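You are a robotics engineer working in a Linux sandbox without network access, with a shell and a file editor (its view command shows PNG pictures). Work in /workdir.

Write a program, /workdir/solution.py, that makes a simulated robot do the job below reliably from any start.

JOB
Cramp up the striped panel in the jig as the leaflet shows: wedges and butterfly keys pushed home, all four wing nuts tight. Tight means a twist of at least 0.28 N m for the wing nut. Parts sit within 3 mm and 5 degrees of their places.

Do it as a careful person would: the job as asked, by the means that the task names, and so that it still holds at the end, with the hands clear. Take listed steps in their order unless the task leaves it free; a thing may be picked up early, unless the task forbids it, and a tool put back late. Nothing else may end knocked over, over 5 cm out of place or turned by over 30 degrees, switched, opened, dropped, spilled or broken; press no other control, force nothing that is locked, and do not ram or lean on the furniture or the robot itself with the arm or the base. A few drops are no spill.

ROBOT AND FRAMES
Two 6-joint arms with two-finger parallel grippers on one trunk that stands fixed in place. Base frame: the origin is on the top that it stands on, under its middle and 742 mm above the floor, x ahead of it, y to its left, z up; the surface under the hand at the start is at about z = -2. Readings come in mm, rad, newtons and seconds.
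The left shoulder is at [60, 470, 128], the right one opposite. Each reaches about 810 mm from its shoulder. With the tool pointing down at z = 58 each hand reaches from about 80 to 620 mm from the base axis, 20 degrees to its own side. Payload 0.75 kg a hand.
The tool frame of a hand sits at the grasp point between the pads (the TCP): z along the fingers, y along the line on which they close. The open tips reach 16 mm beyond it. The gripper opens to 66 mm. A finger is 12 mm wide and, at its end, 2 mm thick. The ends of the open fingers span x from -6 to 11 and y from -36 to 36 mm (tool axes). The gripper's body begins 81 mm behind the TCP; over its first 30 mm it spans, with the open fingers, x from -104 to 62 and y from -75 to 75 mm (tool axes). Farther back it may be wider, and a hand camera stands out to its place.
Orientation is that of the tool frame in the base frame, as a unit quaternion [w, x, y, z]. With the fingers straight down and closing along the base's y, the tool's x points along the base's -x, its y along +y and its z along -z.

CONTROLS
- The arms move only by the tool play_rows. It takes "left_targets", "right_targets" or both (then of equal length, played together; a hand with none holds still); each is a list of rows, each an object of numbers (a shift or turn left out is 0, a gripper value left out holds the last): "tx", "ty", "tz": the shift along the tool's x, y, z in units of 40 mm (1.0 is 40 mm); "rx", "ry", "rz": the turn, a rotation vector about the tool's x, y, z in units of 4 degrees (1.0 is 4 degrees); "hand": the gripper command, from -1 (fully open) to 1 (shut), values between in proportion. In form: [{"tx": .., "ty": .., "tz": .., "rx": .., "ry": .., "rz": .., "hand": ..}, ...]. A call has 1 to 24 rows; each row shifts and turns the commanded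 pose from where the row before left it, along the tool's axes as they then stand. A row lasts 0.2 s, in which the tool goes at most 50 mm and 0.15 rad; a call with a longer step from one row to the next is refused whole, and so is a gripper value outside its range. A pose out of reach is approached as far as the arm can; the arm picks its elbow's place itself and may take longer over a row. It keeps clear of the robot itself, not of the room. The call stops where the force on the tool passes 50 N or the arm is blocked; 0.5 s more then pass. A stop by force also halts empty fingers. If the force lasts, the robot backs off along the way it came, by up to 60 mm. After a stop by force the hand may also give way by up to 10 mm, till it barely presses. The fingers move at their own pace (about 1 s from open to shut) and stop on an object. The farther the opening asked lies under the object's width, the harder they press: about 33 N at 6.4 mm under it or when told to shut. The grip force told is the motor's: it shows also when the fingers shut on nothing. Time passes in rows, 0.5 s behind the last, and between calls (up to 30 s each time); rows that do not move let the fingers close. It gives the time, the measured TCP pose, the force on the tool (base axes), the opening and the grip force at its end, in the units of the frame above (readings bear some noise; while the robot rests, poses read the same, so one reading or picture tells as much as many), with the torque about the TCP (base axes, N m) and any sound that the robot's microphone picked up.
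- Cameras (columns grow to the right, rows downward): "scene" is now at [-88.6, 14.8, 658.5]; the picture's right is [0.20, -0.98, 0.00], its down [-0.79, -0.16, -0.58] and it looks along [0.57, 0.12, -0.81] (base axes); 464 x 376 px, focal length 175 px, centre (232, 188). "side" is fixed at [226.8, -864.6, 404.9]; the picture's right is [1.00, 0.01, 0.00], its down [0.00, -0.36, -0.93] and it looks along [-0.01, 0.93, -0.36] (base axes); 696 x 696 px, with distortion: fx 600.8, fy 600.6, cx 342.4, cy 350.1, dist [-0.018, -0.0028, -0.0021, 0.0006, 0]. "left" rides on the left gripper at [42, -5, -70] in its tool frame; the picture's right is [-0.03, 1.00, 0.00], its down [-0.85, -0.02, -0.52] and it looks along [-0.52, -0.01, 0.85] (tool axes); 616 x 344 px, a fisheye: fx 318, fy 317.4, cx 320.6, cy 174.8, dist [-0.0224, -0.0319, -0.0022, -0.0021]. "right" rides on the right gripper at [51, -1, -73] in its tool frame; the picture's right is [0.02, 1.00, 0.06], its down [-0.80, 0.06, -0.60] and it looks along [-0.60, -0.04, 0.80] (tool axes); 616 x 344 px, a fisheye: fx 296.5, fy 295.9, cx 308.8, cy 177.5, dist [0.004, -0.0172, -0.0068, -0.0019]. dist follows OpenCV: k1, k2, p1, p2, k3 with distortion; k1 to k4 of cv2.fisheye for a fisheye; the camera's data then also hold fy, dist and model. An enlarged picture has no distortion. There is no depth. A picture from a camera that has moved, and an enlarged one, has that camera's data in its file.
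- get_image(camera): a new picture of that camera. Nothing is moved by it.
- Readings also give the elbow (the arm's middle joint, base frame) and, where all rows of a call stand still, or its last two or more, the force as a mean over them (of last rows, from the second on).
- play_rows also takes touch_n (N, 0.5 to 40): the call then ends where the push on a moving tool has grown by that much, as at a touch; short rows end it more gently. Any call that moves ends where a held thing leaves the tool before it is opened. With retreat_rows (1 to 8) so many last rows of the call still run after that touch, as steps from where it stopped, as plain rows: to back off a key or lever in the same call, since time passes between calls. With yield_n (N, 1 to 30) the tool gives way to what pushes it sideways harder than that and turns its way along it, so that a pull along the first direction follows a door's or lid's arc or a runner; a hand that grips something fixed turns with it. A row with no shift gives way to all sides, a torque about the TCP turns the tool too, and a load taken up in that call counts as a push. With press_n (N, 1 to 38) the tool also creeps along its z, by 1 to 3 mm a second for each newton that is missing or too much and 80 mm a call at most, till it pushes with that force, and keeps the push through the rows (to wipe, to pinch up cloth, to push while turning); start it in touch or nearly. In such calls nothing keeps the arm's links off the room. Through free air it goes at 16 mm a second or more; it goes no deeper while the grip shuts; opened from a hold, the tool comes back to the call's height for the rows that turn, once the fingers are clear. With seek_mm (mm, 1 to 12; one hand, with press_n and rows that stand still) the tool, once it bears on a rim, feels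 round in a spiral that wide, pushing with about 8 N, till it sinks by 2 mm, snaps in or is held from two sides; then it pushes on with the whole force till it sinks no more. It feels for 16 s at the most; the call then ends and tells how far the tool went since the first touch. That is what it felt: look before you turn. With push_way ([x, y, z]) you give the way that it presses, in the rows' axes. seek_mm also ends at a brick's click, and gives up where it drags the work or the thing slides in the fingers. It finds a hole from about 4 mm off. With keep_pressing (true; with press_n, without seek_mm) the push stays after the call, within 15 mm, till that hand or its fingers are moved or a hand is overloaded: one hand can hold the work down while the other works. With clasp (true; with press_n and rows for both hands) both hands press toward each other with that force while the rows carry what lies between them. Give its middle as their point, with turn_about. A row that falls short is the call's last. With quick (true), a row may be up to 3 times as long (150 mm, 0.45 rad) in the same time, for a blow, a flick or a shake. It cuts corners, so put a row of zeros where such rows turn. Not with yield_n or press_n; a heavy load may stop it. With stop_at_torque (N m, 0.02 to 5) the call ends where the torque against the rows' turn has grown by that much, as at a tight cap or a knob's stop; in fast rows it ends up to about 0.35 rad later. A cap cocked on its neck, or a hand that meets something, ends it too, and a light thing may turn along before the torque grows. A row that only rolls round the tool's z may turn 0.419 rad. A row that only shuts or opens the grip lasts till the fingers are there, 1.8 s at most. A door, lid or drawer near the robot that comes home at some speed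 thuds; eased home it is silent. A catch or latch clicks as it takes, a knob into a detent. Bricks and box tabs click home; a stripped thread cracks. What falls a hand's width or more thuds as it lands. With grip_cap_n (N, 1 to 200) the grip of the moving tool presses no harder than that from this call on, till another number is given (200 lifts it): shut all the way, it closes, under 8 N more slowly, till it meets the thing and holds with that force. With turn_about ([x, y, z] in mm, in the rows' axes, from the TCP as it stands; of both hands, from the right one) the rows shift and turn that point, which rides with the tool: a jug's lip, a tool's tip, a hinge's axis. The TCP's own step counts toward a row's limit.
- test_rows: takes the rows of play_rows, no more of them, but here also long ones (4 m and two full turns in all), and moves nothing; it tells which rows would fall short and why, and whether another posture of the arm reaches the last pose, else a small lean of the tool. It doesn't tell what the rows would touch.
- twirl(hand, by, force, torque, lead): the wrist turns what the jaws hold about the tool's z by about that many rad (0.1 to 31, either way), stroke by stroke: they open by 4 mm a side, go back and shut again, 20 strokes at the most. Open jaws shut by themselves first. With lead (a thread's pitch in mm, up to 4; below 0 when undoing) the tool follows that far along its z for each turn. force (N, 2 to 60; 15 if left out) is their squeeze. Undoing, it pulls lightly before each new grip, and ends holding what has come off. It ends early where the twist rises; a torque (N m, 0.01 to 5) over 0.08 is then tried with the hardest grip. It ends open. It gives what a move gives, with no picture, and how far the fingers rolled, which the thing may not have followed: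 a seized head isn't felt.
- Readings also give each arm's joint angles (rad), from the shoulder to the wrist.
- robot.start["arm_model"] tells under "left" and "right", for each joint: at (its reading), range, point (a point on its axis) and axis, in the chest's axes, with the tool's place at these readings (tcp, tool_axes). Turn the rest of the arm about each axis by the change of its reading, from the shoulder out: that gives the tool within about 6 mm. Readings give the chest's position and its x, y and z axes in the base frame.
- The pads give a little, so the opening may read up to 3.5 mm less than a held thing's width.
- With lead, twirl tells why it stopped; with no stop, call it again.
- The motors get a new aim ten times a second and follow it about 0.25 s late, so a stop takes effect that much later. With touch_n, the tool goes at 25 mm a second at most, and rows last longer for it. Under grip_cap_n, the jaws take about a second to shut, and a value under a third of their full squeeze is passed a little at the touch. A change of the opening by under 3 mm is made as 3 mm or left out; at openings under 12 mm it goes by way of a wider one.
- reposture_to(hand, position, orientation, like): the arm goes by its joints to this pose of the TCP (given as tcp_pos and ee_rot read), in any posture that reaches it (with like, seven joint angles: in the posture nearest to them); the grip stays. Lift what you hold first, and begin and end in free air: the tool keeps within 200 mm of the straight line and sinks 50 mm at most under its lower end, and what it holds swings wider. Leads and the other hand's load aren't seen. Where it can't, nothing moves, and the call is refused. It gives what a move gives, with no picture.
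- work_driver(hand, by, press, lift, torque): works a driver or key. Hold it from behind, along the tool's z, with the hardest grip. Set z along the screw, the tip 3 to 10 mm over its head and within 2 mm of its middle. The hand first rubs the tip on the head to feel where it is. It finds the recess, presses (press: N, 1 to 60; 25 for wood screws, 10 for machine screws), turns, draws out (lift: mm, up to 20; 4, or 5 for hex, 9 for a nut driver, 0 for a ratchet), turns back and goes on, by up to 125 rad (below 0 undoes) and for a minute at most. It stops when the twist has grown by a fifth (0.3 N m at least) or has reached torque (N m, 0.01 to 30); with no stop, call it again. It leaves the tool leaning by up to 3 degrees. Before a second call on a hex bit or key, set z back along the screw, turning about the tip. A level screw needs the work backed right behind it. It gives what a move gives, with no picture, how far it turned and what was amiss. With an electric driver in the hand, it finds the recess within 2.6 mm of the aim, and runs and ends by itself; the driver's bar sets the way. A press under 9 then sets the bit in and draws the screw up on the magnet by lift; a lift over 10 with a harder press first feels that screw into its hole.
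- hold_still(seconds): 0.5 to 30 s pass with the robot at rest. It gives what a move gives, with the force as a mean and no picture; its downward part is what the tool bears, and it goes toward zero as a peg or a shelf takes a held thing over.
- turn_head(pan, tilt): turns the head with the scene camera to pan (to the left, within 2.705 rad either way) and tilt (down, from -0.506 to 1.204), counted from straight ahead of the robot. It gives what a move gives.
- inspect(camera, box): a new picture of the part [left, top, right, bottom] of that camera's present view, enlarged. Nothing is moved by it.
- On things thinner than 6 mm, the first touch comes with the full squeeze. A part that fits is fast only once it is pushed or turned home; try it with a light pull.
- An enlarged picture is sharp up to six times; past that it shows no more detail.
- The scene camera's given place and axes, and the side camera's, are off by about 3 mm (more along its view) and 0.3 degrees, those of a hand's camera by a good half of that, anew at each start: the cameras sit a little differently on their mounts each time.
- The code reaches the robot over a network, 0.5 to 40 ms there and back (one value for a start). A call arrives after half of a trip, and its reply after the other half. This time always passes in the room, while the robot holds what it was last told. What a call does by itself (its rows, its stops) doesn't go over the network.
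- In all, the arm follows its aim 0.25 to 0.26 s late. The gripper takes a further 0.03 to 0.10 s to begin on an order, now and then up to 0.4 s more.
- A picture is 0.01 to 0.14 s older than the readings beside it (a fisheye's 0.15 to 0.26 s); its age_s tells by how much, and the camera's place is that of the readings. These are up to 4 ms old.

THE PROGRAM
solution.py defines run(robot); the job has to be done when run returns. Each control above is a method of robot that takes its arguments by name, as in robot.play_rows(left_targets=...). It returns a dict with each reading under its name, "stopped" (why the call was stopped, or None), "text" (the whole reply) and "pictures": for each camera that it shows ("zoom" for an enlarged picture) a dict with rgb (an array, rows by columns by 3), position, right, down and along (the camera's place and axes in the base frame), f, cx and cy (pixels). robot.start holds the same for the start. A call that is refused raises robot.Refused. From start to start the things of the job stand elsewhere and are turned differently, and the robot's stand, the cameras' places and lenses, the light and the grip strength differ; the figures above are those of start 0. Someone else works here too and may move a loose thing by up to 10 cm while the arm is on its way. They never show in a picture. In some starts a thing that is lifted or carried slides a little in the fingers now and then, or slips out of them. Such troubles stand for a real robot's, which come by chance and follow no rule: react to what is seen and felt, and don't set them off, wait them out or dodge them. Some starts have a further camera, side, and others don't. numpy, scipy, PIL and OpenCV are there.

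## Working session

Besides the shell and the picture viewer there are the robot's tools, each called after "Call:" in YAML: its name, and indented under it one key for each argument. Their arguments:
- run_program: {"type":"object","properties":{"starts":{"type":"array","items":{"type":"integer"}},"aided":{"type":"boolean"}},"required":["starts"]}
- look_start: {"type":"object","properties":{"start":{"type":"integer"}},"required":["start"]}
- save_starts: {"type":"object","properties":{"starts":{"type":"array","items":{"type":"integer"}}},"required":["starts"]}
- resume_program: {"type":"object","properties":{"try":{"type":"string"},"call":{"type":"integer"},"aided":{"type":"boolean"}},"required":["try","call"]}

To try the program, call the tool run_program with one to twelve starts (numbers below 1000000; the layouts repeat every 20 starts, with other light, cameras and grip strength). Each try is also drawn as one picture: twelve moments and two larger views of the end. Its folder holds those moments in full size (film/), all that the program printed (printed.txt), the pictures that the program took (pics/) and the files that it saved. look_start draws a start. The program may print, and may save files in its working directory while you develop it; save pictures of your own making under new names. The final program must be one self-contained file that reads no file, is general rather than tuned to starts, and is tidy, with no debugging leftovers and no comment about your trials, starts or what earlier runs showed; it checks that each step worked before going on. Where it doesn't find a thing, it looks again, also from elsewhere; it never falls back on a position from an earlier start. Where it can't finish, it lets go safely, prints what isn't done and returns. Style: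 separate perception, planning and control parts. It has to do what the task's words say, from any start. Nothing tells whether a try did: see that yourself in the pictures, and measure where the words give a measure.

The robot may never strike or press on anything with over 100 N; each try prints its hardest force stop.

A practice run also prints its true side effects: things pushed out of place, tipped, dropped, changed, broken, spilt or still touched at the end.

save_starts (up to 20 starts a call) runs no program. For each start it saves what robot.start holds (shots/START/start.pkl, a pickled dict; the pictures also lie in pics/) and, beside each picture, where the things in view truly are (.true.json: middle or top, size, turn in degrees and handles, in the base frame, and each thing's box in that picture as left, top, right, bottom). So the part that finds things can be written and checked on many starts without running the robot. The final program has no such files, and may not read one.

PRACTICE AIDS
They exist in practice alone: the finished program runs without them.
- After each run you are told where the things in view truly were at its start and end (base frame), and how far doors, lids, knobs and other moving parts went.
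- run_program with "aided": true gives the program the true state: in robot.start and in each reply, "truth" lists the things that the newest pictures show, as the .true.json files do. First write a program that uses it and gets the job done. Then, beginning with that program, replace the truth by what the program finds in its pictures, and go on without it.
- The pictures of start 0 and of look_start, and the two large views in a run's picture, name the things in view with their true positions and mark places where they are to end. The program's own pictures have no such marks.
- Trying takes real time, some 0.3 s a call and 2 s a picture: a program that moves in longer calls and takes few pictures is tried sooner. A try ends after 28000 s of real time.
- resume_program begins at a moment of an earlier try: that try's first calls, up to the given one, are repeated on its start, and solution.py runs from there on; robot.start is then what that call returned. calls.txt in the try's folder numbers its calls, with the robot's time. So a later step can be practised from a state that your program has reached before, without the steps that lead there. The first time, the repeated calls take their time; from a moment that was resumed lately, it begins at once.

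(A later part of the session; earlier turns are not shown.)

```bash
cd /workdir && cat src/e_survey.py src/f_arm.py src/g_eyes.py
```

```text
from d_parts import *
# ======================================================================================
# PERCEPTION: finding the things on the table
# ======================================================================================


class Trouble(Exception):
    """A step did not work."""


class Overhead:
    """A view redrawn from straight above at some height, with colours relative to the ground's."""

    def __init__(self, view, middle, half, step=3.0):
        self.view, self.step = view, step
        xs, ys = (np.arange(-h, h + step / 2, step) for h in np.broadcast_to(half, 2))
        self.places = middle + np.stack(np.meshgrid(xs, ys, [0.0], indexing="ij"), -1)[:, :, 0]
        pixels = view.project(self.places)
        self.free = view.shows(pixels)
        self.tones = np.log(sample(view.soft, pixels) + 4)
        warmth = self.warmth
        self.tones -= np.median(self.tones[warmth <= np.percentile(warmth, 60)], axis=0)

    @property
    def warmth(self):
        return self.tones[..., 0] - self.tones[..., 2]

    def likeness(self, kind):
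        """How much each place looks like a thing of that kind (0 to 1)."""
        red, green, blue = np.moveaxis(self.tones, -1, 0)
        value = {"key": np.minimum(np.minimum(-blue / 0.6, (0.45 - red) / 0.3), (red - blue) / 0.22),
                 "leaflet": np.minimum(blue / 0.25, red / 0.7),
                 "washer": np.minimum(np.minimum((red - blue) / 0.2, (blue + 0.5) / 0.2), (0.9 - red + blue) / 0.4),
                 "wedge": (red - green - 0.55) / 0.3,
                 "nut": (green - blue - 0.5) / 0.5}.get(kind, (red - blue) / 0.45)
        return (value.clip(0, 1) * self.free).astype(np.float32)

    def exclude(self, things):
        hidden = self.view.hidden(self.places.reshape(-1, 3), things).reshape(self.free.shape)
        self.free &= ~ndimage.binary_dilation(hidden)

    def largest(self, mask):
        """The corners of the hull of a mask's largest patch."""
        labels, _ = ndimage.label(ndimage.binary_opening(mask, iterations=2))
        if not labels.any():
            return None
        places = self.places[labels == np.bincount(labels[labels > 0]).argmax()]
        return places[ConvexHull(places[:, :2]).vertices]

    def left_edge(self):
        """A level pose on the table's left edge, with x along it."""
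        table = ndimage.binary_opening(self.free & (self.warmth < 0.15), iterations=2)
        edge = np.array([places[row][-1] for places, row in zip(self.places, table) if places[0, 0] > 200 and row.any()])
        slope, y, *_ = theilslopes(edge[:, 1], edge[:, 0], method="joint")
        return flat(0, y, 0, np.arctan(slope))

    def keep_to_table(self):
        table = self.largest(self.free & (self.warmth < 0.15))
        self.free &= Convex(prism(table[:, :2], -999, 999)).outside(self.places) < -8

    def blobs(self, kind, size, count):
        """Level poses at which an oblong of that size stands out."""
        likeness = self.likeness(kind)
        half, rim = np.asarray(size[:2]) / 2, 12.0
        steps = np.arange(-(n := int((np.hypot(*half) + rim) / self.step) + 1), n + 1) * self.step
        grid = np.stack(np.meshgrid(steps, steps, indexing="ij"), -1)
        yaws, scores = np.arange(0, np.pi, 8.0 / half.max()), []
        for yaw in yaws:
            beyond = (np.abs(grid @ rot(Z * yaw)[:2, :2]) - half).max(-1)
            inside, around = beyond <= 0, (beyond > 0.4 * rim) & (beyond < rim)
            scores.append(cv2.filter2D(likeness, -1, inside / inside.sum() - 0.7 * around / around.sum()))
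        best, which, found = np.max(scores, 0), np.argmax(scores, 0), []
        while len(found) < count and best.max() > 0.1:
            at = np.unravel_index(best.argmax(), best.shape)
            found.append(flat(*self.places[at], yaws[which[at]]))
            best[(np.abs(apply(inv(found[-1]), self.places)[..., :2]) < 1.2 * half).all(-1)] = 0
        return found


def best_fit(views, choices, doubt, others, guesses=3):
    """Fits each of the things chosen; gives (support, thing) of the one that fits best."""
    results = [(Fit(views, [thing], {thing: doubt}, others, spacing=3).solve(guesses, 600).support(), thing)
               for thing in choices]
    return max(((share * count / (count + 8), thing) for (share, count), thing in results),
               key=lambda result: result[0], default=(0.0, None))


class Scene:
    """What is known of the things. Their sizes share one scale, which the jig gives."""

    TABLE = -2.0
    MIDDLE, HALF = np.array([360.0, 0.0, 0.0]), (400, 720)

    def __init__(self, view, shoulders):
        self.scale, self.things = 1.0, []
        self.fixtures = [Frame(shape=Shape(trunk_pieces(shoulders), spacing=50))]
        self.jig = self._find_jig(view)
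        self.things.append(self.jig)
        self.find(view, STAVES, 3)
        self._find_leaflet(view)
        self.wall = Frame(self.overhead(view, 0).left_edge() @ pose(WALL_GAP * Y),
                          shape=Shape([[box(-600, 1200, 0, 400, -100, 900)]], spacing=500))
        self.fixtures.append(self.wall)

    def of(self, *kinds):
        return [thing for thing in self.things if thing.kind in kinds]

    def lose(self, thing):
        thing.attach(None)
        self.things.remove(thing)

    def overhead(self, view, height):
        overhead = Overhead(view, self.MIDDLE + Z * (self.TABLE + height), self.HALF)
        overhead.keep_to_table()
        overhead.exclude(self.things + self.fixtures)
        return overhead

    def _find_jig(self, view):
        eye, overhead = view.camera.place, self.overhead(view, 15)
        for guess in (1.0, 1.06, 0.94):
            for at in overhead.blobs("jig", Thing("jig", 1.0).size * guess, 2):
                at = shifted(at, -15 * Z)
                at = pose(eye + (at[:3, 3] - eye) / guess, at[:3, :3])
                choices = []
                for yaw in (0, np.pi):
                    jig = Thing("jig", 1.0, at @ flat(0, 0, 0, yaw))
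                    ray = np.r_[apply(inv(jig.pose), eye), 0, 0, 0]
                    doubt = np.diag(np.square([10, 10, 0, 0, 0, 0.05])) + np.outer(ray, ray) * 0.03 ** 2
                    choices.append(best_fit([view], [jig], doubt, [], guesses=6))
                support, jig = max(choices, key=lambda choice: choice[0])
                if support > 0.55:
                    self.scale = float((eye[2] - self.TABLE) / (eye[2] - jig.place[2]))
                    return Thing("jig", self.scale, pose(eye + (jig.place - eye) * self.scale, jig.pose[:3, :3]))
        raise Trouble("the jig is not to be seen")

    def _find_leaflet(self, view):
        """The leaflet leans back from its foot, the longest edge of it that faces the camera."""
        overhead = self.overhead(view, 0)
        corners = overhead.largest(overhead.likeness("leaflet") > 0.7)
        if corners is not None:
            edges = np.roll(corners, -1, 0) - corners
            foot = np.argmax(np.cross(edges, Z) @ (view.camera.place - corners.mean(0)))
            back = unit(np.cross(Z, edges[foot]))
            self.fixtures.append(Frame(pose(corners[foot] + edges[foot] / 2, np.c_[back, np.cross(Z, back), Z]),
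                                       shape=Shape(leaflet_pieces(np.linalg.norm(edges[foot])), spacing=50)))

    def find(self, view, kinds, count, ground=0.0):
        """Adds things of these kinds, which stand at that height over the table, till there are so many."""
        if len(self.of(*kinds)) >= count:
            return
        size = Thing(kinds[0], self.scale).size
        height = min(size[2] * 0.7, 8 if kinds[0] == "tray" else 20)
        small = size.max() < 60
        yaws = np.arange(4) * np.pi / 4 if small else (0, np.pi)
        doubt = [5, 5, 0, 0, 0, 0.25] if small else [6, 6, 0.3, 0, 0, 0.04]
        overhead = self.overhead(view, ground + height)
        while len(self.of(*kinds)) < count:
            best, found = 0.55, None
            for at in overhead.blobs(kinds[0], size, 8):
                choices = [Thing(kind, self.scale, at @ flat(0, 0, -height, yaw)) for kind in kinds for yaw in yaws]
                support, thing = best_fit([view], choices, doubt, self.things)
                if support > best and self.has_room(thing):
                    best, found = support, thing
                if best > 0.62:
                    break
            if found is None:
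                return
            self.things.append(found)
            overhead.exclude([found])

    def has_room(self, thing):
        points = apply(thing.pose, thing.shape.points[::5])
        return all((other.shape.clearance(apply(inv(other.pose), points)) < 0.3).mean() < 0.3
                   and np.linalg.norm(other.middle - thing.middle) > 8
                   for other in self.things if other.kind != "tray" and other is not thing)

    def find_all(self, view, unsure=()):
        """Looks for all that is missing, and for those of the unsure things that aren't where they were."""
        for thing in unsure:
            fit = Fit([view], [thing], {thing: [2, 2, 1, 0, 0, 0.02]}, self.things, spacing=3).solve(2, 600)
            share, count = fit.support()
            fit.undo()
            if count > 20 and share < 0.3:
                self.lose(thing)
        self.find(view, ["tray"], 1)
        for tray in self.of("tray"):
            for kind, seats in TRAY_SEATS.items():
                for seat in seats:
                    thing = Thing(kind, self.scale, tray.pose @ flat(*np.multiply(seat, self.scale), np.pi / 2))
                    if len(self.of(kind)) < len(seats) and self.has_room(thing):
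                        if best_fit([view], [thing], [1, 1, 0.5, 0, 0, 0.02], self.things)[0] > 0.3:
                            self.things.append(thing)
            self.find(view, ["nut"], 4, tray.place[2] + TRAY_TOP * self.scale - self.TABLE)
        for kinds, count in ((STAVES, 3), (["bar"], 2), (["key"], 4)):
            self.find(view, kinds, count)
from e_survey import *
from b_kinematics import *
class Calibration:
    """Learns from pictures where the tool truly is for a reading of the joints.

    A Kalman filter on smooth features of the posture. The first six stand for the joints'
    play and are forgotten as the arm moves.
    """

    WAVES = 40

    def __init__(self, kinematics):
        random = np.random.default_rng(0)
        self.kinematics = kinematics
        self.waves, self.phases = random.standard_normal((self.WAVES, 3)) / 220, random.uniform(0, 2 * np.pi, self.WAVES)
        count = self._features(np.ones(6)).shape[1]
        self.mean, self.covariance = np.zeros(count), np.eye(count)

    def _features(self, joints):
        tool, jacobian = self.kinematics.tool(joints), self.kinematics.jacobian(joints)
        waves = np.sqrt(2 / self.WAVES) * np.cos(self.waves @ tool[:3, 3] + self.phases)
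        in_base = np.hstack([np.diag(np.repeat([1.0, 0.005], 3)), np.diag(np.repeat([6.0, 0.008], 3)),
                             block_diag(0.008 * jacobian[:3], 0.03 * jacobian[3:]),
                             np.kron(np.diag(np.repeat([3.0, 0.006], 3)), waves)])
        return np.hstack([block_diag(tool[:3, :3].T, tool[:3, :3].T) @ in_base, np.diag(np.repeat([0.5, 0.003], 3))])

    def tool(self, joints):
        return nudged(self.kinematics.tool(joints), self._features(joints) @ self.mean)

    def joints(self, tool):
        joints = self.kinematics.joints(tool)
        for _ in range(2):
            joints = self.kinematics.joints(tool @ inv(nudged(np.eye(4), self._features(joints) @ self.mean)))
        return joints

    def doubt(self, joints):
        features = self._features(joints)
        return features @ self.covariance @ features.T

    def learn(self, joints, tool, covariance):
        features, before = self._features(joints), self.doubt(joints)
        gain = self.covariance @ features.T @ np.linalg.inv(before)
        self.mean += gain @ (difference(self.kinematics.tool(joints), tool) - features @ self.mean)
        self.covariance -= gain @ (before - covariance) @ gain.T
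        self.covariance = (self.covariance + self.covariance.T) / 2

    def forget(self, way):
        kept = np.exp(-way / 100)
        self.mean[:6] *= kept
        self.covariance[:6] *= kept
        self.covariance[:, :6] *= kept
        self.covariance[:6, :6] += (1 - kept ** 2) * np.eye(6)


# ======================================================================================
# CONTROL: one arm
# ======================================================================================


def camera_pose(picture):
    return pose(picture["position"], Rotation.from_matrix(np.c_[picture["right"], picture["down"], picture["along"]]).as_matrix())


class Arm:
    """Moves one arm. Its joints are springs with dry friction, so its aim has to lead it."""

    STIFFNESS = np.array([43.0, 265.0, 227.0, 78.0, 37.0, 25.0]) * 1000
    FRICTION = np.array([4.5, 3.1, 3.0, 1.5, 1.0, 5.3]) / 1000
    WEIGHTS = np.array([19.7, 11.3, 3.7]) * (np.arange(3) >= np.array([0, 0, 1, 2, 2, 2])[:, None])

    def __init__(self, robot, side):
        self.robot, self.side = robot, side
        self.kinematics = Kinematics(robot.start["arm_model"][side], np.round(robot.start["chest position"]))
        self.calibration = Calibration(self.kinematics)
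        self.tool = Frame(shape=Shape(hand_pieces(), spacing=12))
        self.mount = Frame(parent=self.tool)
        self.fingers = [Frame(parent=self.tool, shape=Shape(finger_pieces(s), spacing=0.7)) for s in (1, -1)]
        self.covers = [Frame(pose((x, -0.5 * s, 0.5)), finger, finger.shape)
                       for s, finger in zip((1, -1), self.fingers) for x in (-0.6, 0.8)]
        self.held, self.held_gap = None, 0.0
        self._read(robot.start)
        self.aim = self.joints.copy()

    def _read(self, reply):
        def reading(name):
            return np.array(reply[f"{self.side}_{name}"], float)

        joints = np.delete(reading("joint angles"), 2) * self.kinematics.signs
        told = pose(reading("tcp_pos"), Rotation.from_quat(np.roll(reading("ee_rot"), -1)).as_matrix())
        weights = 1 / np.repeat([0.1, 0.001], 3)
        slopes = block_diag(told[:3, :3].T, told[:3, :3].T) @ self.kinematics.jacobian(joints) * weights[:, None]
        error = difference(self.kinematics.tool(joints), told) * weights
        self.joints = joints + np.linalg.solve(slopes.T @ slopes + np.eye(6) / 0.001 ** 2, slopes.T @ error)
        self.force, self.moment, self.gap = reading("ft_force"), reading("moment"), float(reading("finger_gap"))
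        self.tool.local = self.calibration.tool(self.joints)
        for side, finger in zip((1, -1), self.fingers):
            finger.local = pose(Y * side * self.gap / 2)

    @property
    def tip(self):
        return apply(self.tool.pose, FINGERTIP)

    @property
    def twist(self):
        """With how much (N m) the wrist turns clockwise, its own friction included."""
        return -self.moment @ self.kinematics.tool(self.joints)[:3, 2]

    @property
    def holding(self):
        return self.held is not None and self.gap > self.held_gap / 3

    def take(self, thing):
        thing.attach(self.tool)
        self.held, self.held_gap = thing, self.gap

    def picture(self, row=120):
        """A wide view from the hand camera about that row of its picture."""
        time.sleep(0.4)
        picture = self.robot.inspect(camera=self.side, box=[88, row - 80, 528, row + 80])["pictures"]["zoom"]
        camera = Frame(inv(self.kinematics.tool(self.joints)) @ camera_pose(picture), self.mount)
        return View(picture, camera, self.covers)

    def _load(self, joints):
        """How far the arm's own weight would bend each joint's spring."""
        tool, points, axes = self.kinematics.chain(joints)
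        links = np.diff([*points[1:4], tool[:3, 3]], axis=0)
        return (self.WEIGHTS * (axes @ np.cross(Z, links).T)).sum(1) / self.STIFFNESS

    def _near(self, tool):
        """The joint angles for a pose close by; the wrist doesn't go the long way round for it."""
        joints = self.calibration.joints(tool)
        return np.clip(self.joints + wrap(joints - self.joints), self.kinematics.low + 0.02, self.kinematics.high - 0.02)

    def _friction(self, joints):
        return self.FRICTION + 0.3 * np.abs(self._load(joints))

    def play(self, aims, gaps=None, **options):
        """Leads the aim through these joint angles, a row each."""
        poses = [self.kinematics.tool(joints - 0.65 * self._load(joints)) for joints in [self.aim, *aims]]
        steps = np.array([difference(a, b) for a, b in itertools.pairwise(poses)])
        rows = [dict(zip(("tx", "ty", "tz", "rx", "ry", "rz"), step.tolist()))
                for step in (steps / np.repeat([40, 4 * DEG], 3)).round(6)]
        if gaps is not None:
            for row, gap in zip(rows, np.broadcast_to(gaps, len(rows))):
                row["hand"] = float(np.clip(1 - gap / 33, -1, 1))
        self.aim = aims[-1]
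        self.calibration.forget(1 + np.linalg.norm(steps * np.repeat([1, 100], 3), axis=1).sum())
        for first in range(0, len(rows), 24):
            try:
                reply = self.robot.play_rows(**{f"{self.side}_targets": rows[first:first + 24]}, **options)
            except self.robot.Refused as refusal:
                reply = dict(self.robot.hold_still(seconds=0.5), stopped=str(refusal))
            self._read(reply)
            if reply["stopped"]:
                self.aim = self.joints.copy()
                if "left the tool" in reply["stopped"] and not self.held:
                    return
                raise Trouble(f"the {self.side} arm was stopped: {reply['stopped']}")

    def line(self, start, end, speed=1.0):
        """Rows from one posture to another that set off and arrive gently."""
        ways = [np.abs(self.kinematics.jacobian(start + (end - start) * share) @ (end - start)) for share in (0, 0.5, 1)]
        rows = max(max(np.linalg.norm(way[:3]) / 45, np.linalg.norm(way[3:]) / 0.135) for way in ways) / speed
        paces = np.ones(1) if rows < 0.3 else np.r_[0.4, np.ones(int(np.ceil(rows))), 0.4, 0.15]
        return [start + (end - start) * share for share in np.cumsum(paces) / paces.sum()]

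    def move(self, postures, gap=None, speed=1.0):
        """Goes through these postures in free air."""
        aims, here, lead = [], self.joints, self.aim - self.joints
        for posture in postures:
            friction = self._friction(posture)
            lead = np.where(np.abs(posture - here) > 0.0004, np.sign(posture - here) * friction,
                            lead.clip(-0.3 * friction, 0.3 * friction))
            if not aims and np.abs(self.aim - here - lead).max() > 0.04:
                aims = self.line(self.aim, here + lead)
            aims += [aim + lead for aim in self.line(here, posture, speed * (0.7 if self.held else 1.0))]
            here = posture
        first = self.joints
        if len(aims) == 1:  # Very short steps are not followed, so the aim takes a detour within the waist's friction.
            aims.insert(0, aims[0] - np.copysign(0.005, lead[0]) * np.eye(6)[0])
        self.play(aims, gap)
        stuck = (np.abs(self.joints - first) < 0.0007) & (np.abs(here - first) > 0.002)
        self.aim = self.joints + np.where(stuck, 0.75 * lead, lead)

    def settle(self, tool, slack, point=FINGERTIP, tries=7):
        """Corrects the pose till the readings agree with it, with as few of the heavy joints as will do.

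        slack: what may be left sideways and in height at that point of the tool, in tilt and in turn.
        """
        weights = 1 / np.repeat(slack, (2, 1, 2, 1))
        for _ in range(tries):
            now = self.tool.pose
            off = np.r_[apply(tool, point) - apply(now, point), rotvec(tool @ inv(now))]
            if np.linalg.norm((off * weights)[:2]) < 1 and np.abs(off * weights).max() < 1:
                return True
            goal = self._near(tool)
            slopes = self.kinematics.jacobian(self.joints, apply(self.kinematics.tool(self.joints), point)) * weights[:, None]
            for heavy in ([], [1], [0], [2], [0, 1], [1, 2]) if np.linalg.norm(off[:3]) < 8 else []:
                free = heavy + [3, 4, 5]
                step = np.zeros(6)
                step[free] = np.linalg.lstsq(slopes[:, free], off * weights, rcond=None)[0]
                if np.abs(slopes @ step - off * weights).max() < 0.8:
                    goal = self.joints + 0.85 * step
                    break
            self.move([goal], speed=0.4)
            if self.force[2] > 18 or np.linalg.norm(self.force) > 38:
                raise Trouble(f"something is in the {self.side} hand's way")
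        return False

    def spin(self, tool, roll):
        """Aims the wrist at that roll, about the line between the fingertips as they are in this pose."""
        turns = np.linspace(self.aim[5], roll, 3 + int(abs(roll - self.aim[5]) / 0.3))[1:] - self.calibration.joints(tool)[5]
        self.play([self.calibration.joints(swung(tool, apply(tool, FINGERTIP), tool[:3, 2] * turn)) for turn in turns], quick=True)

    def set_gap(self, gap):
        self.play([self.aim] * 2, gap)

    def bear(self, tool, force, gap=None, point=FINGERTIP, pace=4.0):
        """Aims so that this point of the tool pushes with this force if the tool is held at this pose."""
        joints = self._near(tool)
        slopes = self.kinematics.jacobian(joints, apply(self.kinematics.tool(joints), point))
        rest = joints + slopes[:3].T @ force / self.STIFFNESS
        friction = self._friction(joints)
        lead = friction * np.tanh((rest - self.joints) / 0.002)
        start = self.aim - (self.aim - self.joints).clip(-friction, friction)
        rows = 2 + int(np.linalg.norm(slopes @ (rest - start) * np.repeat([1, 100], 3)) / pace)
        self.play(list(np.linspace(start, rest, rows + 1)[1:] + lead), gap)
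from f_arm import *
class Eyes:
    """Takes pictures and keeps the scene and the arms' calibrations true to them."""

    def __init__(self, robot, arms):
        self.robot = robot
        robot.turn_head(pan=0.0, tilt=1.0)
        view = self.panorama()
        self.scene = Scene(view, [arm.kinematics.shoulder for arm in arms])
        self.scene.find_all(view)

    def panorama(self):
        """The scene camera's view of the table, put together from enlarged tiles."""
        whole = self.robot.get_image(camera="scene")["pictures"]["scene"]["rgb"]
        high, wide = whole.shape[0] // 4, whole.shape[1] // 4
        rows, first = [], None
        for top in range(high // 2, 3 * high, high):
            rows.append([])
            for left in range(0, 4 * wide, wide):
                tile = self.robot.inspect(camera="scene", box=[left, top, left + wide, top + high])["pictures"]["zoom"]
                gain = whole[top:top + high, left:left + wide].mean((0, 1)) / tile["rgb"].mean((0, 1))
                rows[-1].append((tile["rgb"] * gain).clip(0, 255).astype(np.uint8))
                first = first or tile
        return View(dict(first, rgb=np.vstack([np.hstack(row) for row in rows])), Frame(camera_pose(first)))

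    @staticmethod
    def find_fingers(arm):
        """Finds how the hand camera sits from where it sees the fingers."""
        doubt = np.diag(np.square([2, 1.5, 2, 0.003, 0.003, 0.003]))
        for gap in (66, 24):
            arm.set_gap(gap)
            view = arm.picture(170)
            view.covers = []
            fit = Fit([view], arm.fingers, {arm.mount: doubt}, spacing=3,
                      only=lambda points: apply(inv(arm.tool.pose), points)[:, 2] > -39).solve(6)
            if fit.support()[0] > 0.35:
                doubt = fit.covariance
            else:
                fit.undo()

    def look(self, arm, unsure=None, row=120):
        """Looks with the hand camera and tells which things it bears out, and how well.

        unsure maps things whose poses are in doubt to their spreads.
        """
        view, unsure = arm.picture(row), unsure or {}
        near = [thing for thing in self.scene.things if thing is not arm.held
                and np.linalg.norm(thing.middle - arm.tip) < 170 + thing.shape.hull.radius]
        others = near + [arm.held] * bool(arm.held)
        doubts = {arm.tool: arm.calibration.doubt(arm.joints)}
        doubts.update({thing: [0.7, 0.7, 0.1, 0, 0, 1 / thing.size.max()] for thing in near if thing.kind != "jig"})
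        doubts.update(unsure)
        joint = Fit([view], near, doubts, others)
        Fit([view], near, {arm.tool: doubts[arm.tool]}, others, spacing=7).solve(5, 1600)
        seen = self._see_held(view, arm, near)
        for thing, doubt in unsure.items():
            Fit([view], [thing], {thing: doubt}, others).solve()
        joint.trace()
        joint.refine((2.5, 1.5, 1, 0.8, 0.7))
        supports = {thing: joint.support(thing) for thing in near}
        standing = {thing: share for thing, (share, count) in supports.items() if share * count > 0.38 * count + 3}
        if sum(np.prod(supports[thing]) for thing in standing) < 20:
            joint.undo()
            return seen
        joint.state = [now if frame in standing or frame is arm.tool else before
                       for frame, now, before in zip(joint.frames, joint.state, joint.start)]
        arm.calibration.learn(arm.joints, arm.tool.pose, joint.covariance[:6, :6])
        return seen | standing

    @staticmethod
    def _see_held(view, arm, others):
        for width in (1, 3) if arm.holding else ():
            doubt = spread(arm.held.local, pose(FINGERTIP), np.array([2, 0.7, 2, 0.02, 0.05, 0.03]) * width)
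            fit = Fit([view], [arm.held], {arm.held: doubt}, others, spacing=3).solve(4 * width)
            if fit.support()[0] > 0.4:
                return {arm.held: fit.support()[0]}
            fit.undo()
        return {}
```

```bash
cd /workdir && cat src/h_plan.py
```

```text
from g_eyes import *
# ======================================================================================
# PLANNING: grips, hand-overs and ways through the air
# ======================================================================================

DOWN = np.diag([-1.0, 1.0, -1.0, 1.0])
ROLL_RANGE, FORK_PLAY = 2.75, 25 * DEG


def pointing(at, tilt=0.0):
    """The tool with its fingertips at a pose's origin, pointing down its z and closing along its y."""
    return at @ pose(5 * abs(np.sin(tilt)) * Z, Y * tilt) @ DOWN @ pose(-FINGERTIP)


def parking(arm):
    x, y, _ = arm.kinematics.shoulder
    return flat(x + 260, y - 25, 290) @ DOWN


class Grip:
    """A way to hold a thing: the tool's pose in the thing's axes."""

    def __init__(self, at, tilt, width, cost=0.0):
        self.tool, self.width = pointing(at, tilt), width
        self.cost = cost + (tilt / (10 * DEG)) ** 2
        self.lifts = abs(at[0, 3]) < 70


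def grips_of(thing, by_the_ends=False):
    across, along = (0, np.pi), (np.pi / 2, -np.pi / 2)
    pinches = {  # turns, width, height of the fingertips, cost
        "key": [(across, 38, 13, 0)],
        "wedge": [(along, 30, 54, 0)],
        "bar": [(across, 28, 9, 0), (across, 28, 15, 3)],
        "washer": [(np.arange(12) * np.pi / 6, 24, height, cost) for height, cost in ((-1.5, 0), (0.3, 3))],
        "nut": [(along, 39, 5, 0), (across, 16, 3, 12)],
    }.get(thing.kind, [(across, STAVE_WIDTH, 7, 0), (across, STAVE_WIDTH, 11.5, 4)])
    length = thing.size[0] / thing.scale
    offsets = [0] if length < 100 else [length / 2 - 14, 14 - length / 2] if by_the_ends else [0, 42, -42]
    return [Grip(flat(offset * thing.scale, 0, height * thing.scale, yaw), tilt * DEG, width * thing.scale, cost + 8 * bool(offset))
            for yaws, width, height, cost in pinches for yaw in yaws for offset in offsets
            for tilt in (0, 6, -6, 12, -12, 18, -18, 25, -25)]


def likenesses(thing, at):
    """The poses in which a thing does as well as in this one."""
    count = {"dark stave": 1, "washer": 12, "nut": 12}.get(thing.kind, 2)
    return [at @ flat(0, 0, 0, 2 * np.pi * k / count) for k in range(count)]


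class Planner:
    """Keeps the hands and what they hold within reach and clear of the scene."""

    def __init__(self, scene, arms):
        self.scene, self.arms = scene, arms
        self.guard = Frame(shape=Shape(guard_pieces([arm.kinematics.shoulder for arm in arms]), spacing=500))
        self.failures = []

    @staticmethod
    def hand_points(arm, gap):
        points = [finger.shape.points[::9] + Y * side * gap / 2 for side, finger in zip((1, -1), arm.fingers)]
        return np.vstack(points + [arm.tool.shape.points])

    def clearance(self, points, but=(), table=True):
        """For each point, about how far it is from the nearest thing (30 mm at the most)."""
        room = np.minimum(30.0, points[:, 2] - self.scene.TABLE if table else np.full(len(points), 30.0))
        for thing in [*self.scene.things, *self.scene.fixtures, self.guard]:
            if thing not in but:
                corners = apply(thing.pose, thing.shape.hull.corners)
                near = np.flatnonzero(((points > corners.min(0) - 30) & (points < corners.max(0) + 30)).all(1))
                if len(near):
                    room[near] = np.minimum(room[near], thing.shape.clearance(apply(inv(thing.pose), points[near])))
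        return room

    def elbow_room(self, arm, joints):
        wall = self.scene.wall.pose
        return (wall[:3, 3] - arm.kinematics.heel(joints)) @ wall[:3, 1] - 42

    def strain(self, arm, joints):
        """How awkward a posture near the table is; infinite out of reach or against the robot itself."""
        kinematics = arm.kinematics
        bend = joints[2] - kinematics.crank
        wrist = kinematics.wrist(joints)
        room = min(np.hypot(*(wrist - kinematics.shoulder)[:2]) - 175, np.hypot(*wrist[:2]) - 130)
        if (bend < 0.42 or room < 0 or self.elbow_room(arm, joints) < 15
                or (joints < kinematics.low + 0.25).any() or (joints > kinematics.high - 0.25).any()):
            return np.inf
        return (max(0.0, 1.0 - bend) / 0.22) ** 2 + (max(0.0, 20 - room) / 12) ** 2

    def within_reach(self, arm, tool):
        """The posture for a pose in the air, moved out or leant about the fingertips as far as the arm needs."""
        tip = apply(tool, FINGERTIP)
        hinge = unit(np.cross(tip - arm.kinematics.shoulder, Z))
        for _ in range(20):
            if self.elbow_room(arm, arm.calibration.joints(tool)) > 0:
                break
            tool = shifted(tool, 5 * np.cross(Z, hinge))
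        for lean in np.arange(0, 50 * DEG, 2 * DEG):
            joints = arm.calibration.joints(swung(tool, tip, hinge * lean))
            if joints[2] - arm.kinematics.crank > 0.36:
                return joints
        raise Trouble(f"a place is out of the {arm.side} arm's reach")

    def strains(self, arm, tools):
        """The strains of many poses that lie close together."""
        joints = arm.kinematics.joints(tools[0])
        error = arm.kinematics.tool(joints) @ inv(arm.calibration.tool(joints))
        return np.array([self.strain(arm, arm.kinematics.joints(shifted(error @ tool, 12 * Z))) for tool in tools])

    def crowding(self, arm, tool, gap, but):
        """What it costs that the hand comes near other things; infinite if it touches."""
        points = self.hand_points(arm, gap)
        room = (self.clearance(apply(tool, points), but, table=False) - (FINGERTIP[2] - points[:, 2]) * 0.08).min()
        return np.inf if room < -3 else (max(0.0, 6 - room) / 3) ** 2 + 15 * max(0.0, -room)

    def opening(self, arm, thing, at, grip):
        """(cost, gap) with which the fingers best come down round a thing at a pose."""
        if apply(at @ grip.tool, FINGERTIP)[2] < self.scene.TABLE - 0.7:
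            return np.inf, 0.0
        return min((cost + self.crowding(arm, at @ grip.tool, gap, [thing]), gap)
                   for cost, gap in ((0, min(66.0, grip.width + 13)), (2, grip.width + 7)))

    def mishap(self, tool):
        """What it costs that grips near this pose have failed."""
        return sum(8 * np.exp(-np.sum((difference(tool, failure) / np.repeat([30, 0.3], 3)) ** 2)) for failure in self.failures)

    def hops(self, grips, start, ends):
        """The ways (cost, arm, grip, end) to carry a thing from one pose to one of some others."""
        found = []
        for arm in self.arms:
            first = self.strains(arm, [start @ grip.tool for grip in grips])
            pairs = [(cost + grip.cost, grip, end) for cost, grip in zip(first, grips) if cost < np.inf for end in ends]
            tools = [end @ grip.tool for _, grip, end in pairs]
            for (cost, grip, end), tool, last in zip(pairs, tools, self.strains(arm, tools) if tools else []):
                if last < np.inf:
                    looking_away = 1 + tool[:3, 0] @ np.tanh((self.scene.jig.place - tool[:3, 3]) / 150 * (1, 1, 0))
                    found.append((cost + last + 0.7 * looking_away, arm, grip, end))
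        return sorted(found, key=lambda hop: hop[0])

    def best_hop(self, thing, start, ends, grips=None):
        best, crowded = (np.inf, None, None, None), {}
        for cost, arm, grip, end in self.hops(grips or grips_of(thing), start, ends):
            if cost >= best[0]:
                break
            if (arm, grip) not in crowded:
                crowded[arm, grip] = self.opening(arm, thing, start, grip)[0] + self.mishap(start @ grip.tool)
            cost += crowded[arm, grip]
            if cost < best[0]:
                cost += self.crowding(arm, shifted(end @ grip.tool, 12 * Z), grip.width + 4, [thing])
            if cost < best[0]:
                best = (cost, arm, grip, end)
        return best

    def resting_places(self, thing, middle=(140, 0)):
        """The roomiest free places on the table round a point, which is between the arms if none is given."""
        found = []
        yaws = [np.pi / 2] if thing.size.max() > 100 else [0] if thing.kind == "washer" else np.arange(4) * np.pi / 4
        for x, y, yaw in itertools.product(range(-48, 61, 12), range(-60, 61, 20), yaws):
            at = flat(middle[0] + x, middle[1] + y, self.scene.TABLE, yaw + yaw_of(self.scene.jig.pose))
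            room = self.clearance(apply(at, thing.shape.points[::8]), [thing], table=False).min()
            if room > 8:
                found.append((room - abs(y) / 20 - abs(x) / 10, at))
        return [at for _, at in sorted(found, key=lambda place: -place[0])[:4]]

    def places_nearby(self, thing):
        """Free places that a long thing can be dragged to."""
        places = [shifted(thing.pose, far * rot(way * np.pi / 4 * Z)[0]) for far in (22, 45) for way in range(8)]
        return [at for at in places if self.clearance(apply(at, thing.shape.points[::8]), [thing], table=False).min() > 1]

    def next_hop(self, thing, goal):
        """(arm, grip, end, last): to the goal, or to a place where the other hand or grip takes over."""
        cost, *hop = self.best_hop(thing, thing.pose, likenesses(thing, goal))
        last = True
        stops = [(likenesses(thing, place), None) for place in self.resting_places(thing)] if cost > 6 else []
        if cost > 15 and thing.size.max() > 100:
            stops += [([place], grips_of(thing, by_the_ends=True)) for place in self.places_nearby(thing)]
        for places, grips in stops:
            to_there, *first = self.best_hop(thing, thing.pose, places, grips)
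            if to_there + 5 < cost:
                onward = self.best_hop(thing, places[0], likenesses(thing, goal))[0]
                if grips:
                    onward = min(onward, 20 + self.best_hop(thing, places[0], places)[0])
                if 5 + to_there + onward < cost:
                    cost, hop, last = 5 + to_there + onward, first, False
        if cost == np.inf:
            raise Trouble(f"no hand can get at the {thing.kind}")
        return (*hop, last)

    def handiest(self, things, goal):
        """The thing that is easiest to pick up; of dark staves, which fit one way round, one that lies so."""
        return min(things, key=lambda thing: self.best_hop(thing, thing.pose, [thing.pose])[0]
                   + (thing.kind == "dark stave") * angle(thing.pose[:3, 0], goal[:3, 0]))

    def place_to_leave(self, arm):
        """A pose on the table for the held thing."""
        thing = arm.held
        side = arm.kinematics.shoulder[1]
        ends = [end for middle in ((140, 0), (270, 0.65 * side), (380, 0.65 * side), (270, side), (380, side))
                for place in self.resting_places(thing, middle) for end in likenesses(thing, place)]
        costs = [self.strains(arm, [end @ inv(thing.local)])[0] + self.crowding(arm, end @ inv(thing.local), arm.gap + 7, [thing])
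                 + np.linalg.norm(end[:3, 3] - thing.place) / 100 for end in ends]
        if min(costs, default=np.inf) == np.inf:
            raise Trouble(f"there is no place to put the {thing.kind}")
        return ends[np.argmin(costs)]

    def best_tool(self, at, gap, but=()):
        """The best (arm, pose) for an empty hand that has its fingertips at a pose and closes along its y."""
        best = (np.inf, None, None)
        tilts = np.tile([0, 10, -10, 20, -20], 2)
        tools = [pointing(at @ flat(0, 0, 0, np.pi * (k < 5)), tilt * DEG) for k, tilt in enumerate(tilts)]
        for arm in self.arms:
            costs = self.strains(arm, tools) + (tilts / 10) ** 2 + [
                np.linalg.norm(difference(arm.tool.pose, tool) / np.repeat([150, 3], 3)) for tool in tools]
            for k in np.argsort(costs):
                if costs[k] < best[0] and (cost := costs[k] + self.crowding(arm, tools[k], gap, but)) < best[0]:
                    best = (cost, arm, tools[k])
        if best[1] is None:
            raise Trouble("no hand can get there")
        return best[1:]

    def fork(self, nut, arms=None):
        """The (arm, pose) with the fingers just behind a nut's wings and the wrist wound back."""
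        choices, wings = [], apply(nut.pose, 14 * nut.scale * Z)
        for arm, lean in itertools.product(arms or self.arms, range(0, 22, 3)):
            hinge = unit(np.cross(wings - arm.kinematics.shoulder, Z))
            tools = [swung(pointing(flat(*wings - 8 * Z, yaw_of(nut.pose) + yaw + FORK_PLAY)), wings, hinge * lean * DEG)
                     for yaw in (-np.pi / 4, 3 * np.pi / 4)]
            joints, tool = min(((arm.calibration.joints(tool), tool) for tool in tools),
                               key=lambda choice: (choice[0][5] + ROLL_RANGE) % (2 * np.pi))
            choices.append((self.strain(arm, np.r_[joints[:5], 0]) + (lean / 8) ** 2 - 0.1 * joints[2], arm, tool))
        cost, arm, tool = min(choices, key=lambda choice: choice[0])
        if cost == np.inf:
            raise Trouble("no hand can turn a nut")
        return arm, tool

    def room_along(self, arm, postures, gap):
        """The least clearance on a way, not counting what is near at its very ends."""
        points = self.hand_points(arm, gap)
        if arm.held:
            points = np.vstack([points, apply(arm.held.local, arm.held.shape.points[::9])])
        joints = [postures[0]] + [joints for a, b in itertools.pairwise(postures) for joints in arm.line(a, b, 0.4)]
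        swept = np.array([apply(arm.calibration.tool(posture), points) for posture in joints])
        room = self.clearance(swept.reshape(-1, 3), [arm.held]).reshape(len(swept), -1).min(1)
        aside = np.minimum(*(np.linalg.norm((swept - swept[k])[..., :2], axis=-1).max(1) for k in (0, -1)))
        return min(np.where(aside < 12, 30.0, room + (25 - 0.4 * aside).clip(0)).min(),
                   25 + 2 * min(self.elbow_room(arm, posture) for posture in joints[1:]))

    def way(self, arm, tool, gap):
        """Postures that take the tool to a pose: up, over and down, no higher than is needed."""
        start, end, best = arm.tool.pose, self.within_reach(arm, tool), (-np.inf, None)
        shoulder = arm.kinematics.shoulder
        for turn_aside in (False, True):
            for height in (0, 90, 120, 150, 175, 200, 240):
                up, down = ([self.within_reach(arm, shifted(at, Z * (height - at[2, 3])))] if height > at[2, 3] + 3 else []
                            for at in (start, tool))
                postures = up + down + [end]
                if turn_aside:
                    middle = arm.kinematics.joints(flat(shoulder[0] + 270, 0.75 * shoulder[1], max(height, 150)) @ DOWN)
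                    postures = up + [np.r_[middle[:5], roll] for roll in (arm.joints[5], end[5])] + down + [end]
                room = self.room_along(arm, [arm.joints] + postures, gap)
                if room > 22:
                    return postures
                best = max(best, (room, postures), key=lambda way: way[0])
        if best[0] < 6:
            raise Trouble(f"the {arm.side} arm has no clear way")
        return best[1]
```

```bash
cd /workdir && cat src/i_hands.py
```

```text
from h_plan import *
# ======================================================================================
# CONTROL: what the hands can do, guided by sight
# ======================================================================================


class Hands:
    """Fetches, puts, pushes and turns things, with one arm at work and the other parked."""

    def __init__(self, robot):
        self.arms = [Arm(robot, side) for side in ("left", "right")]
        for arm in self.arms:
            arm.move([arm.calibration.joints(parking(arm))], 66)
            Eyes.find_fingers(arm)
        self.eyes = Eyes(robot, self.arms)
        self.scene = self.eyes.scene
        self.planner = Planner(self.scene, self.arms)

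    # ---- through the air

    def travel(self, arm, tool, gap=None):
        for other in self.arms:
            if other is not arm:
                self.park(other)
        arm.move(self.planner.way(arm, tool, max(arm.gap, gap or 0)), gap)

    def park(self, arm):
        if np.linalg.norm(arm.tool.place - parking(arm)[:3, 3]) > 60:
            arm.move(self.planner.way(arm, parking(arm), arm.gap))

    def lift(self, arm, by):
        arm.move([self.planner.within_reach(arm, shifted(arm.tool.pose, by * Z))], speed=0.3)

    def hover(self, arm, tool, slack):
        arm.settle(arm.calibration.tool(self.planner.within_reach(arm, tool)), slack)

    def clear(self):
        """Puts down what is held and takes both hands out of the way."""
        for arm in self.arms:
            if arm.held and not arm.holding:
                self.scene.lose(arm.held)
                arm.held = None
            if arm.tip[2] < 130:
                self.lift(arm, 50)
            if arm.held:
                self.put_down(arm, self.planner.place_to_leave(arm))
            self.park(arm)

    # ---- looking

    def sight(self, thing, doubt):
        """Looks at a thing from close by, if need be from other sides too; tells whether it is there."""
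        over = np.r_[thing.middle[:2], thing.corners[:, 2].max() + 25]
        arm = min(self.arms, key=lambda arm: np.linalg.norm(arm.tip - over))
        if np.linalg.norm(arm.tip - over) < 50 and thing in self.eyes.look(arm, {thing: doubt}):
            return True
        for yaw in (0, np.pi / 2):
            arm, tool = self.planner.best_tool(flat(*over, yaw_of(thing.pose) + yaw), 50)
            self.travel(arm, tool, 50)
            if thing in self.eyes.look(arm, {thing: doubt}):
                return True
        return False

    def see_held(self, arm):
        if arm.held not in self.eyes.look(arm) and arm.held not in self.eyes.look(arm, row=170):
            raise Trouble(f"the {arm.held.kind} is not held as it should be")

    def see_nut(self, arm, nut):
        """Finds how a nut stands on its stud."""
        before, fits = nut.pose, []
        for yaw in (0, -25, 25, -55, 55, 90):
            nut.pose = before @ flat(0, 0, 0, yaw * DEG)
            fits.append((self.eyes.look(arm, {nut: [0.3, 0.3, 1.5, 0.01, 0.01, 0.25]}).get(nut, 0), nut.pose))
            if fits[-1][0] > 0.6:
                return
        support, nut.pose = max(fits, key=lambda fit: fit[0])
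        if not support:
            raise Trouble("a nut is not to be seen on its stud")

    # ---- fetching

    def grasp(self, arm, thing, grip):
        self.planner.failures.append(thing.pose @ grip.tool)
        doubt = spread(thing.pose, pose(thing.middle), [4, 4, 0.2, 0, 0, 5 / thing.size.max()])
        over = thing.corners[:, 2].max() - apply(thing.pose @ grip.tool, FINGERTIP)[2]
        self.travel(arm, shifted(thing.pose @ grip.tool, (over + 35) * Z), self.planner.opening(arm, thing, thing.pose, grip)[1])
        for height, slack in ((over + 6, (2, 3, 0.02, 0.02)), (0, (1, min(1.5, over / 6), 0.012, 0.015))):
            if self.eyes.look(arm, {thing: doubt}, row=170).get(thing, 0) < (0.66 if thing.size.max() > 100 else 0.4):
                self.scene.lose(thing)
                raise Trouble(f"the {thing.kind} is not where it was")
            self.hover(arm, shifted(thing.pose @ grip.tool, height * Z), slack)
        if np.linalg.norm(arm.tip - apply(thing.pose @ grip.tool, FINGERTIP)) > 4:
            raise Trouble(f"the fingers don't get round the {thing.kind}")
        arm.set_gap(0)
        if abs(arm.gap - grip.width + 1.5) > 3.5:
            arm.set_gap(grip.width + 8)
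            raise Trouble(f"the {thing.kind} is not in the fingers")
        arm.take(thing)
        off = difference(inv(thing.local), grip.tool)
        thing.local = inv(nudged(inv(thing.local), off * (0, 1, 0, 1, 0, 1)))
        self.planner.failures.pop()

    def bring(self, thing, goal):
        """Picks a thing up in a grip that can take it to the goal; gives the arm and the pose to end in."""
        for _ in range(4):
            arm, grip, end, last = self.planner.next_hop(thing, goal)
            self.grasp(arm, thing, grip)
            if not grip.lifts:
                arm.move([self.planner.within_reach(arm, shifted(end, Z) @ inv(thing.local))], speed=0.2)
                self.release(arm, end)
                continue
            self.lift(arm, 40 if thing.kind == "wedge" else 30)
            self.see_held(arm)
            if last:
                return arm, end
            self.put_down(arm, end)
        raise Trouble(f"the {thing.kind} can't be brought to its place")

    # ---- putting

    def carry(self, arm, at):
        self.travel(arm, at @ inv(arm.held.local))

    def align(self, arm, at, slack=0.5):
        """Brings the held thing to a pose by sight."""
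        thing = arm.held
        turn = slack / thing.size[:2].max()
        slacks = np.array([slack, 1.2, min(0.02, max(0.006, 2 * turn)), max(0.004, turn)])
        for _ in range(3):
            self.see_held(arm)
            before = thing.place
            arm.settle(at @ inv(thing.local), slacks, thing.local[:3, 3])
            if np.linalg.norm(thing.place - before) < 4 * slack:
                return

    @staticmethod
    def lower(arm, at, force, pace=4.0):
        """Bears down on the held thing at a pose."""
        arm.bear(at @ inv(arm.held.local), -force * Z, point=arm.held.local[:3, 3], pace=pace)

    @staticmethod
    def comes_up(arm):
        """Pulls lightly at the held thing; tells whether it follows."""
        before = arm.tip[2]
        arm.bear(shifted(arm.tool.pose, 3 * Z), 4 * Z)
        return arm.tip[2] - before > 2

    def feel(self, arm, at):
        """Bears lightly on the held thing, wiggling it round a pose, till it sinks below that; tells whether it did."""
        thing, bias = arm.held, np.zeros(3)
        for k, force in enumerate(np.linspace(3, 6, 7)):
            self.lower(arm, shifted(at, bias + min(k, 1) * rot(2.4 * k * Z)[0]), force, pace=3)
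            if k % 3 == 2:
                self.see_held(arm)
            off = thing.place - at[:3, 3]
            if off[2] < (-0.2 if k > 1 else -1.5):
                return True
            bias = (bias - 0.6 * off * (1, 1, 0)).clip(-2, 2)
        return False

    def work_down(self, arm, end, forces, enough):
        """Wiggles a thing that has entered its place down, with one force after another, till it is so near its end."""
        thing = arm.held
        entered = apply(inv(end), thing.place).clip(-0.8, 0.8) * (1, 1, 0)
        for k, force in enumerate(forces):
            self.lower(arm, end @ pose(entered + 0.6 * min(k, 1) * rot(2.4 * k * Z)[0]), force, pace=3 + force / 4)
            if thing.place[2] - end[2, 3] < enough:
                return

    def insert(self, arm, end, depth):
        """Feeds the held thing into or onto its place, which it meets so high above its end."""
        self.carry(arm, end @ pose((depth + 25) * Z))
        for _ in range(4):
            self.align(arm, end @ pose((depth + 3) * Z))
            if self.feel(arm, end @ pose((depth - 1) * Z)) or np.abs(apply(inv(end), arm.held.place)[:2]).max() < 0.5:
                return
            self.lift(arm, 8)
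        raise Trouble(f"the {arm.held.kind} does not go in")

    def release(self, arm, at=None):
        """Lets go of the held thing, which is taken to stay where it is or to come to rest at a pose."""
        thing, arm.held = arm.held, None
        thing.attach(None)
        thing.pose = thing.pose if at is None else at
        arm.set_gap(arm.gap + 7)
        self.lift(arm, 30)

    def put_down(self, arm, at):
        self.carry(arm, shifted(at, 35 * Z))
        self.eyes.look(arm)
        self.hover(arm, shifted(at, 10 * Z) @ inv(arm.held.local), (2, 2, 0.02, 0.03))
        self.lower(arm, at, 3)
        self.release(arm, shifted(at, (arm.held.place - at[:3, 3]) * (1, 1, 0)))

    # ---- pushing and turning

    def push(self, thing, touch, way, force, run=7.0):
        """Pushes a thing with the shut fingertips, which set off so far before the pose where they are to end."""
        arm, start = self.planner.best_tool(shifted(touch, -run * way), 0, [thing])
        self.travel(arm, shifted(start, 30 * Z), 0)
        self.eyes.look(arm)
        arm.settle(start, (1.5, 1, 0.02, 0.03))
        arm.bear(shifted(start, run * way), force * way)
        arm.bear(shifted(start, (run - 5) * way), 0 * way, pace=10)
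        arm.move([self.planner.within_reach(arm, shifted(arm.tool.pose, 30 * Z))], speed=0.3)

    def fork(self, nut):
        """Brings open fingers down on both sides of a nut, ready to turn it; gives the arm."""
        arm, tool = self.planner.fork(nut)
        if np.linalg.norm(arm.tip - apply(tool, FINGERTIP)) > 8:
            self.travel(arm, shifted(tool, 35 * Z), nut.size[0] + 12)
            self.see_nut(arm, nut)
            tool = self.planner.fork(nut, [arm])[1]
            arm.move([self.planner.within_reach(arm, shifted(tool, 20 * Z))])
        else:
            arm.spin(tool, arm.calibration.joints(tool)[5])
        arm.settle(tool, (2, 2, 0.03, 0.1))
        self.see_nut(arm, nut)
        tool = self.planner.fork(nut, [arm])[1]
        if abs(arm.calibration.joints(tool)[5] - arm.joints[5]) > 1:
            arm.spin(tool, arm.calibration.joints(tool)[5])
        arm.settle(tool, (1.5, 1.5, 0.03, 0.1), tries=3)
        return arm

    def unfork(self, arm):
        self.lift(arm, 35)

    @staticmethod
    def stroke(arm, nut, by, twist, free=0.0):
        """Drives a nut by its wings so far, or till the wrist reads that twist; tells whether it did.

        free is how far the nut is sure to run without bearing.
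        """
        start, roll = arm.tool.pose, arm.joints[5]
        touch = roll + FORK_PLAY
        end = min(touch + by, ROLL_RANGE)
        arm.set_gap(16 * nut.scale + 4.5)
        while roll < end and arm.twist < twist:
            roll = min(end, max(touch + free - 0.15, roll + (0.25 if roll > touch and arm.twist < 0.22 else 0.11)))
            arm.spin(start, roll)
        tight = arm.twist >= twist
        turn = max(0.0, arm.joints[5] - touch)
        nut.pose = nut.pose @ flat(0, 0, -PITCH * turn / (2 * np.pi), -turn)
        arm.spin(start, arm.joints[5] - 0.25)
        arm.set_gap(nut.size[0] + 12)
        return tight
```

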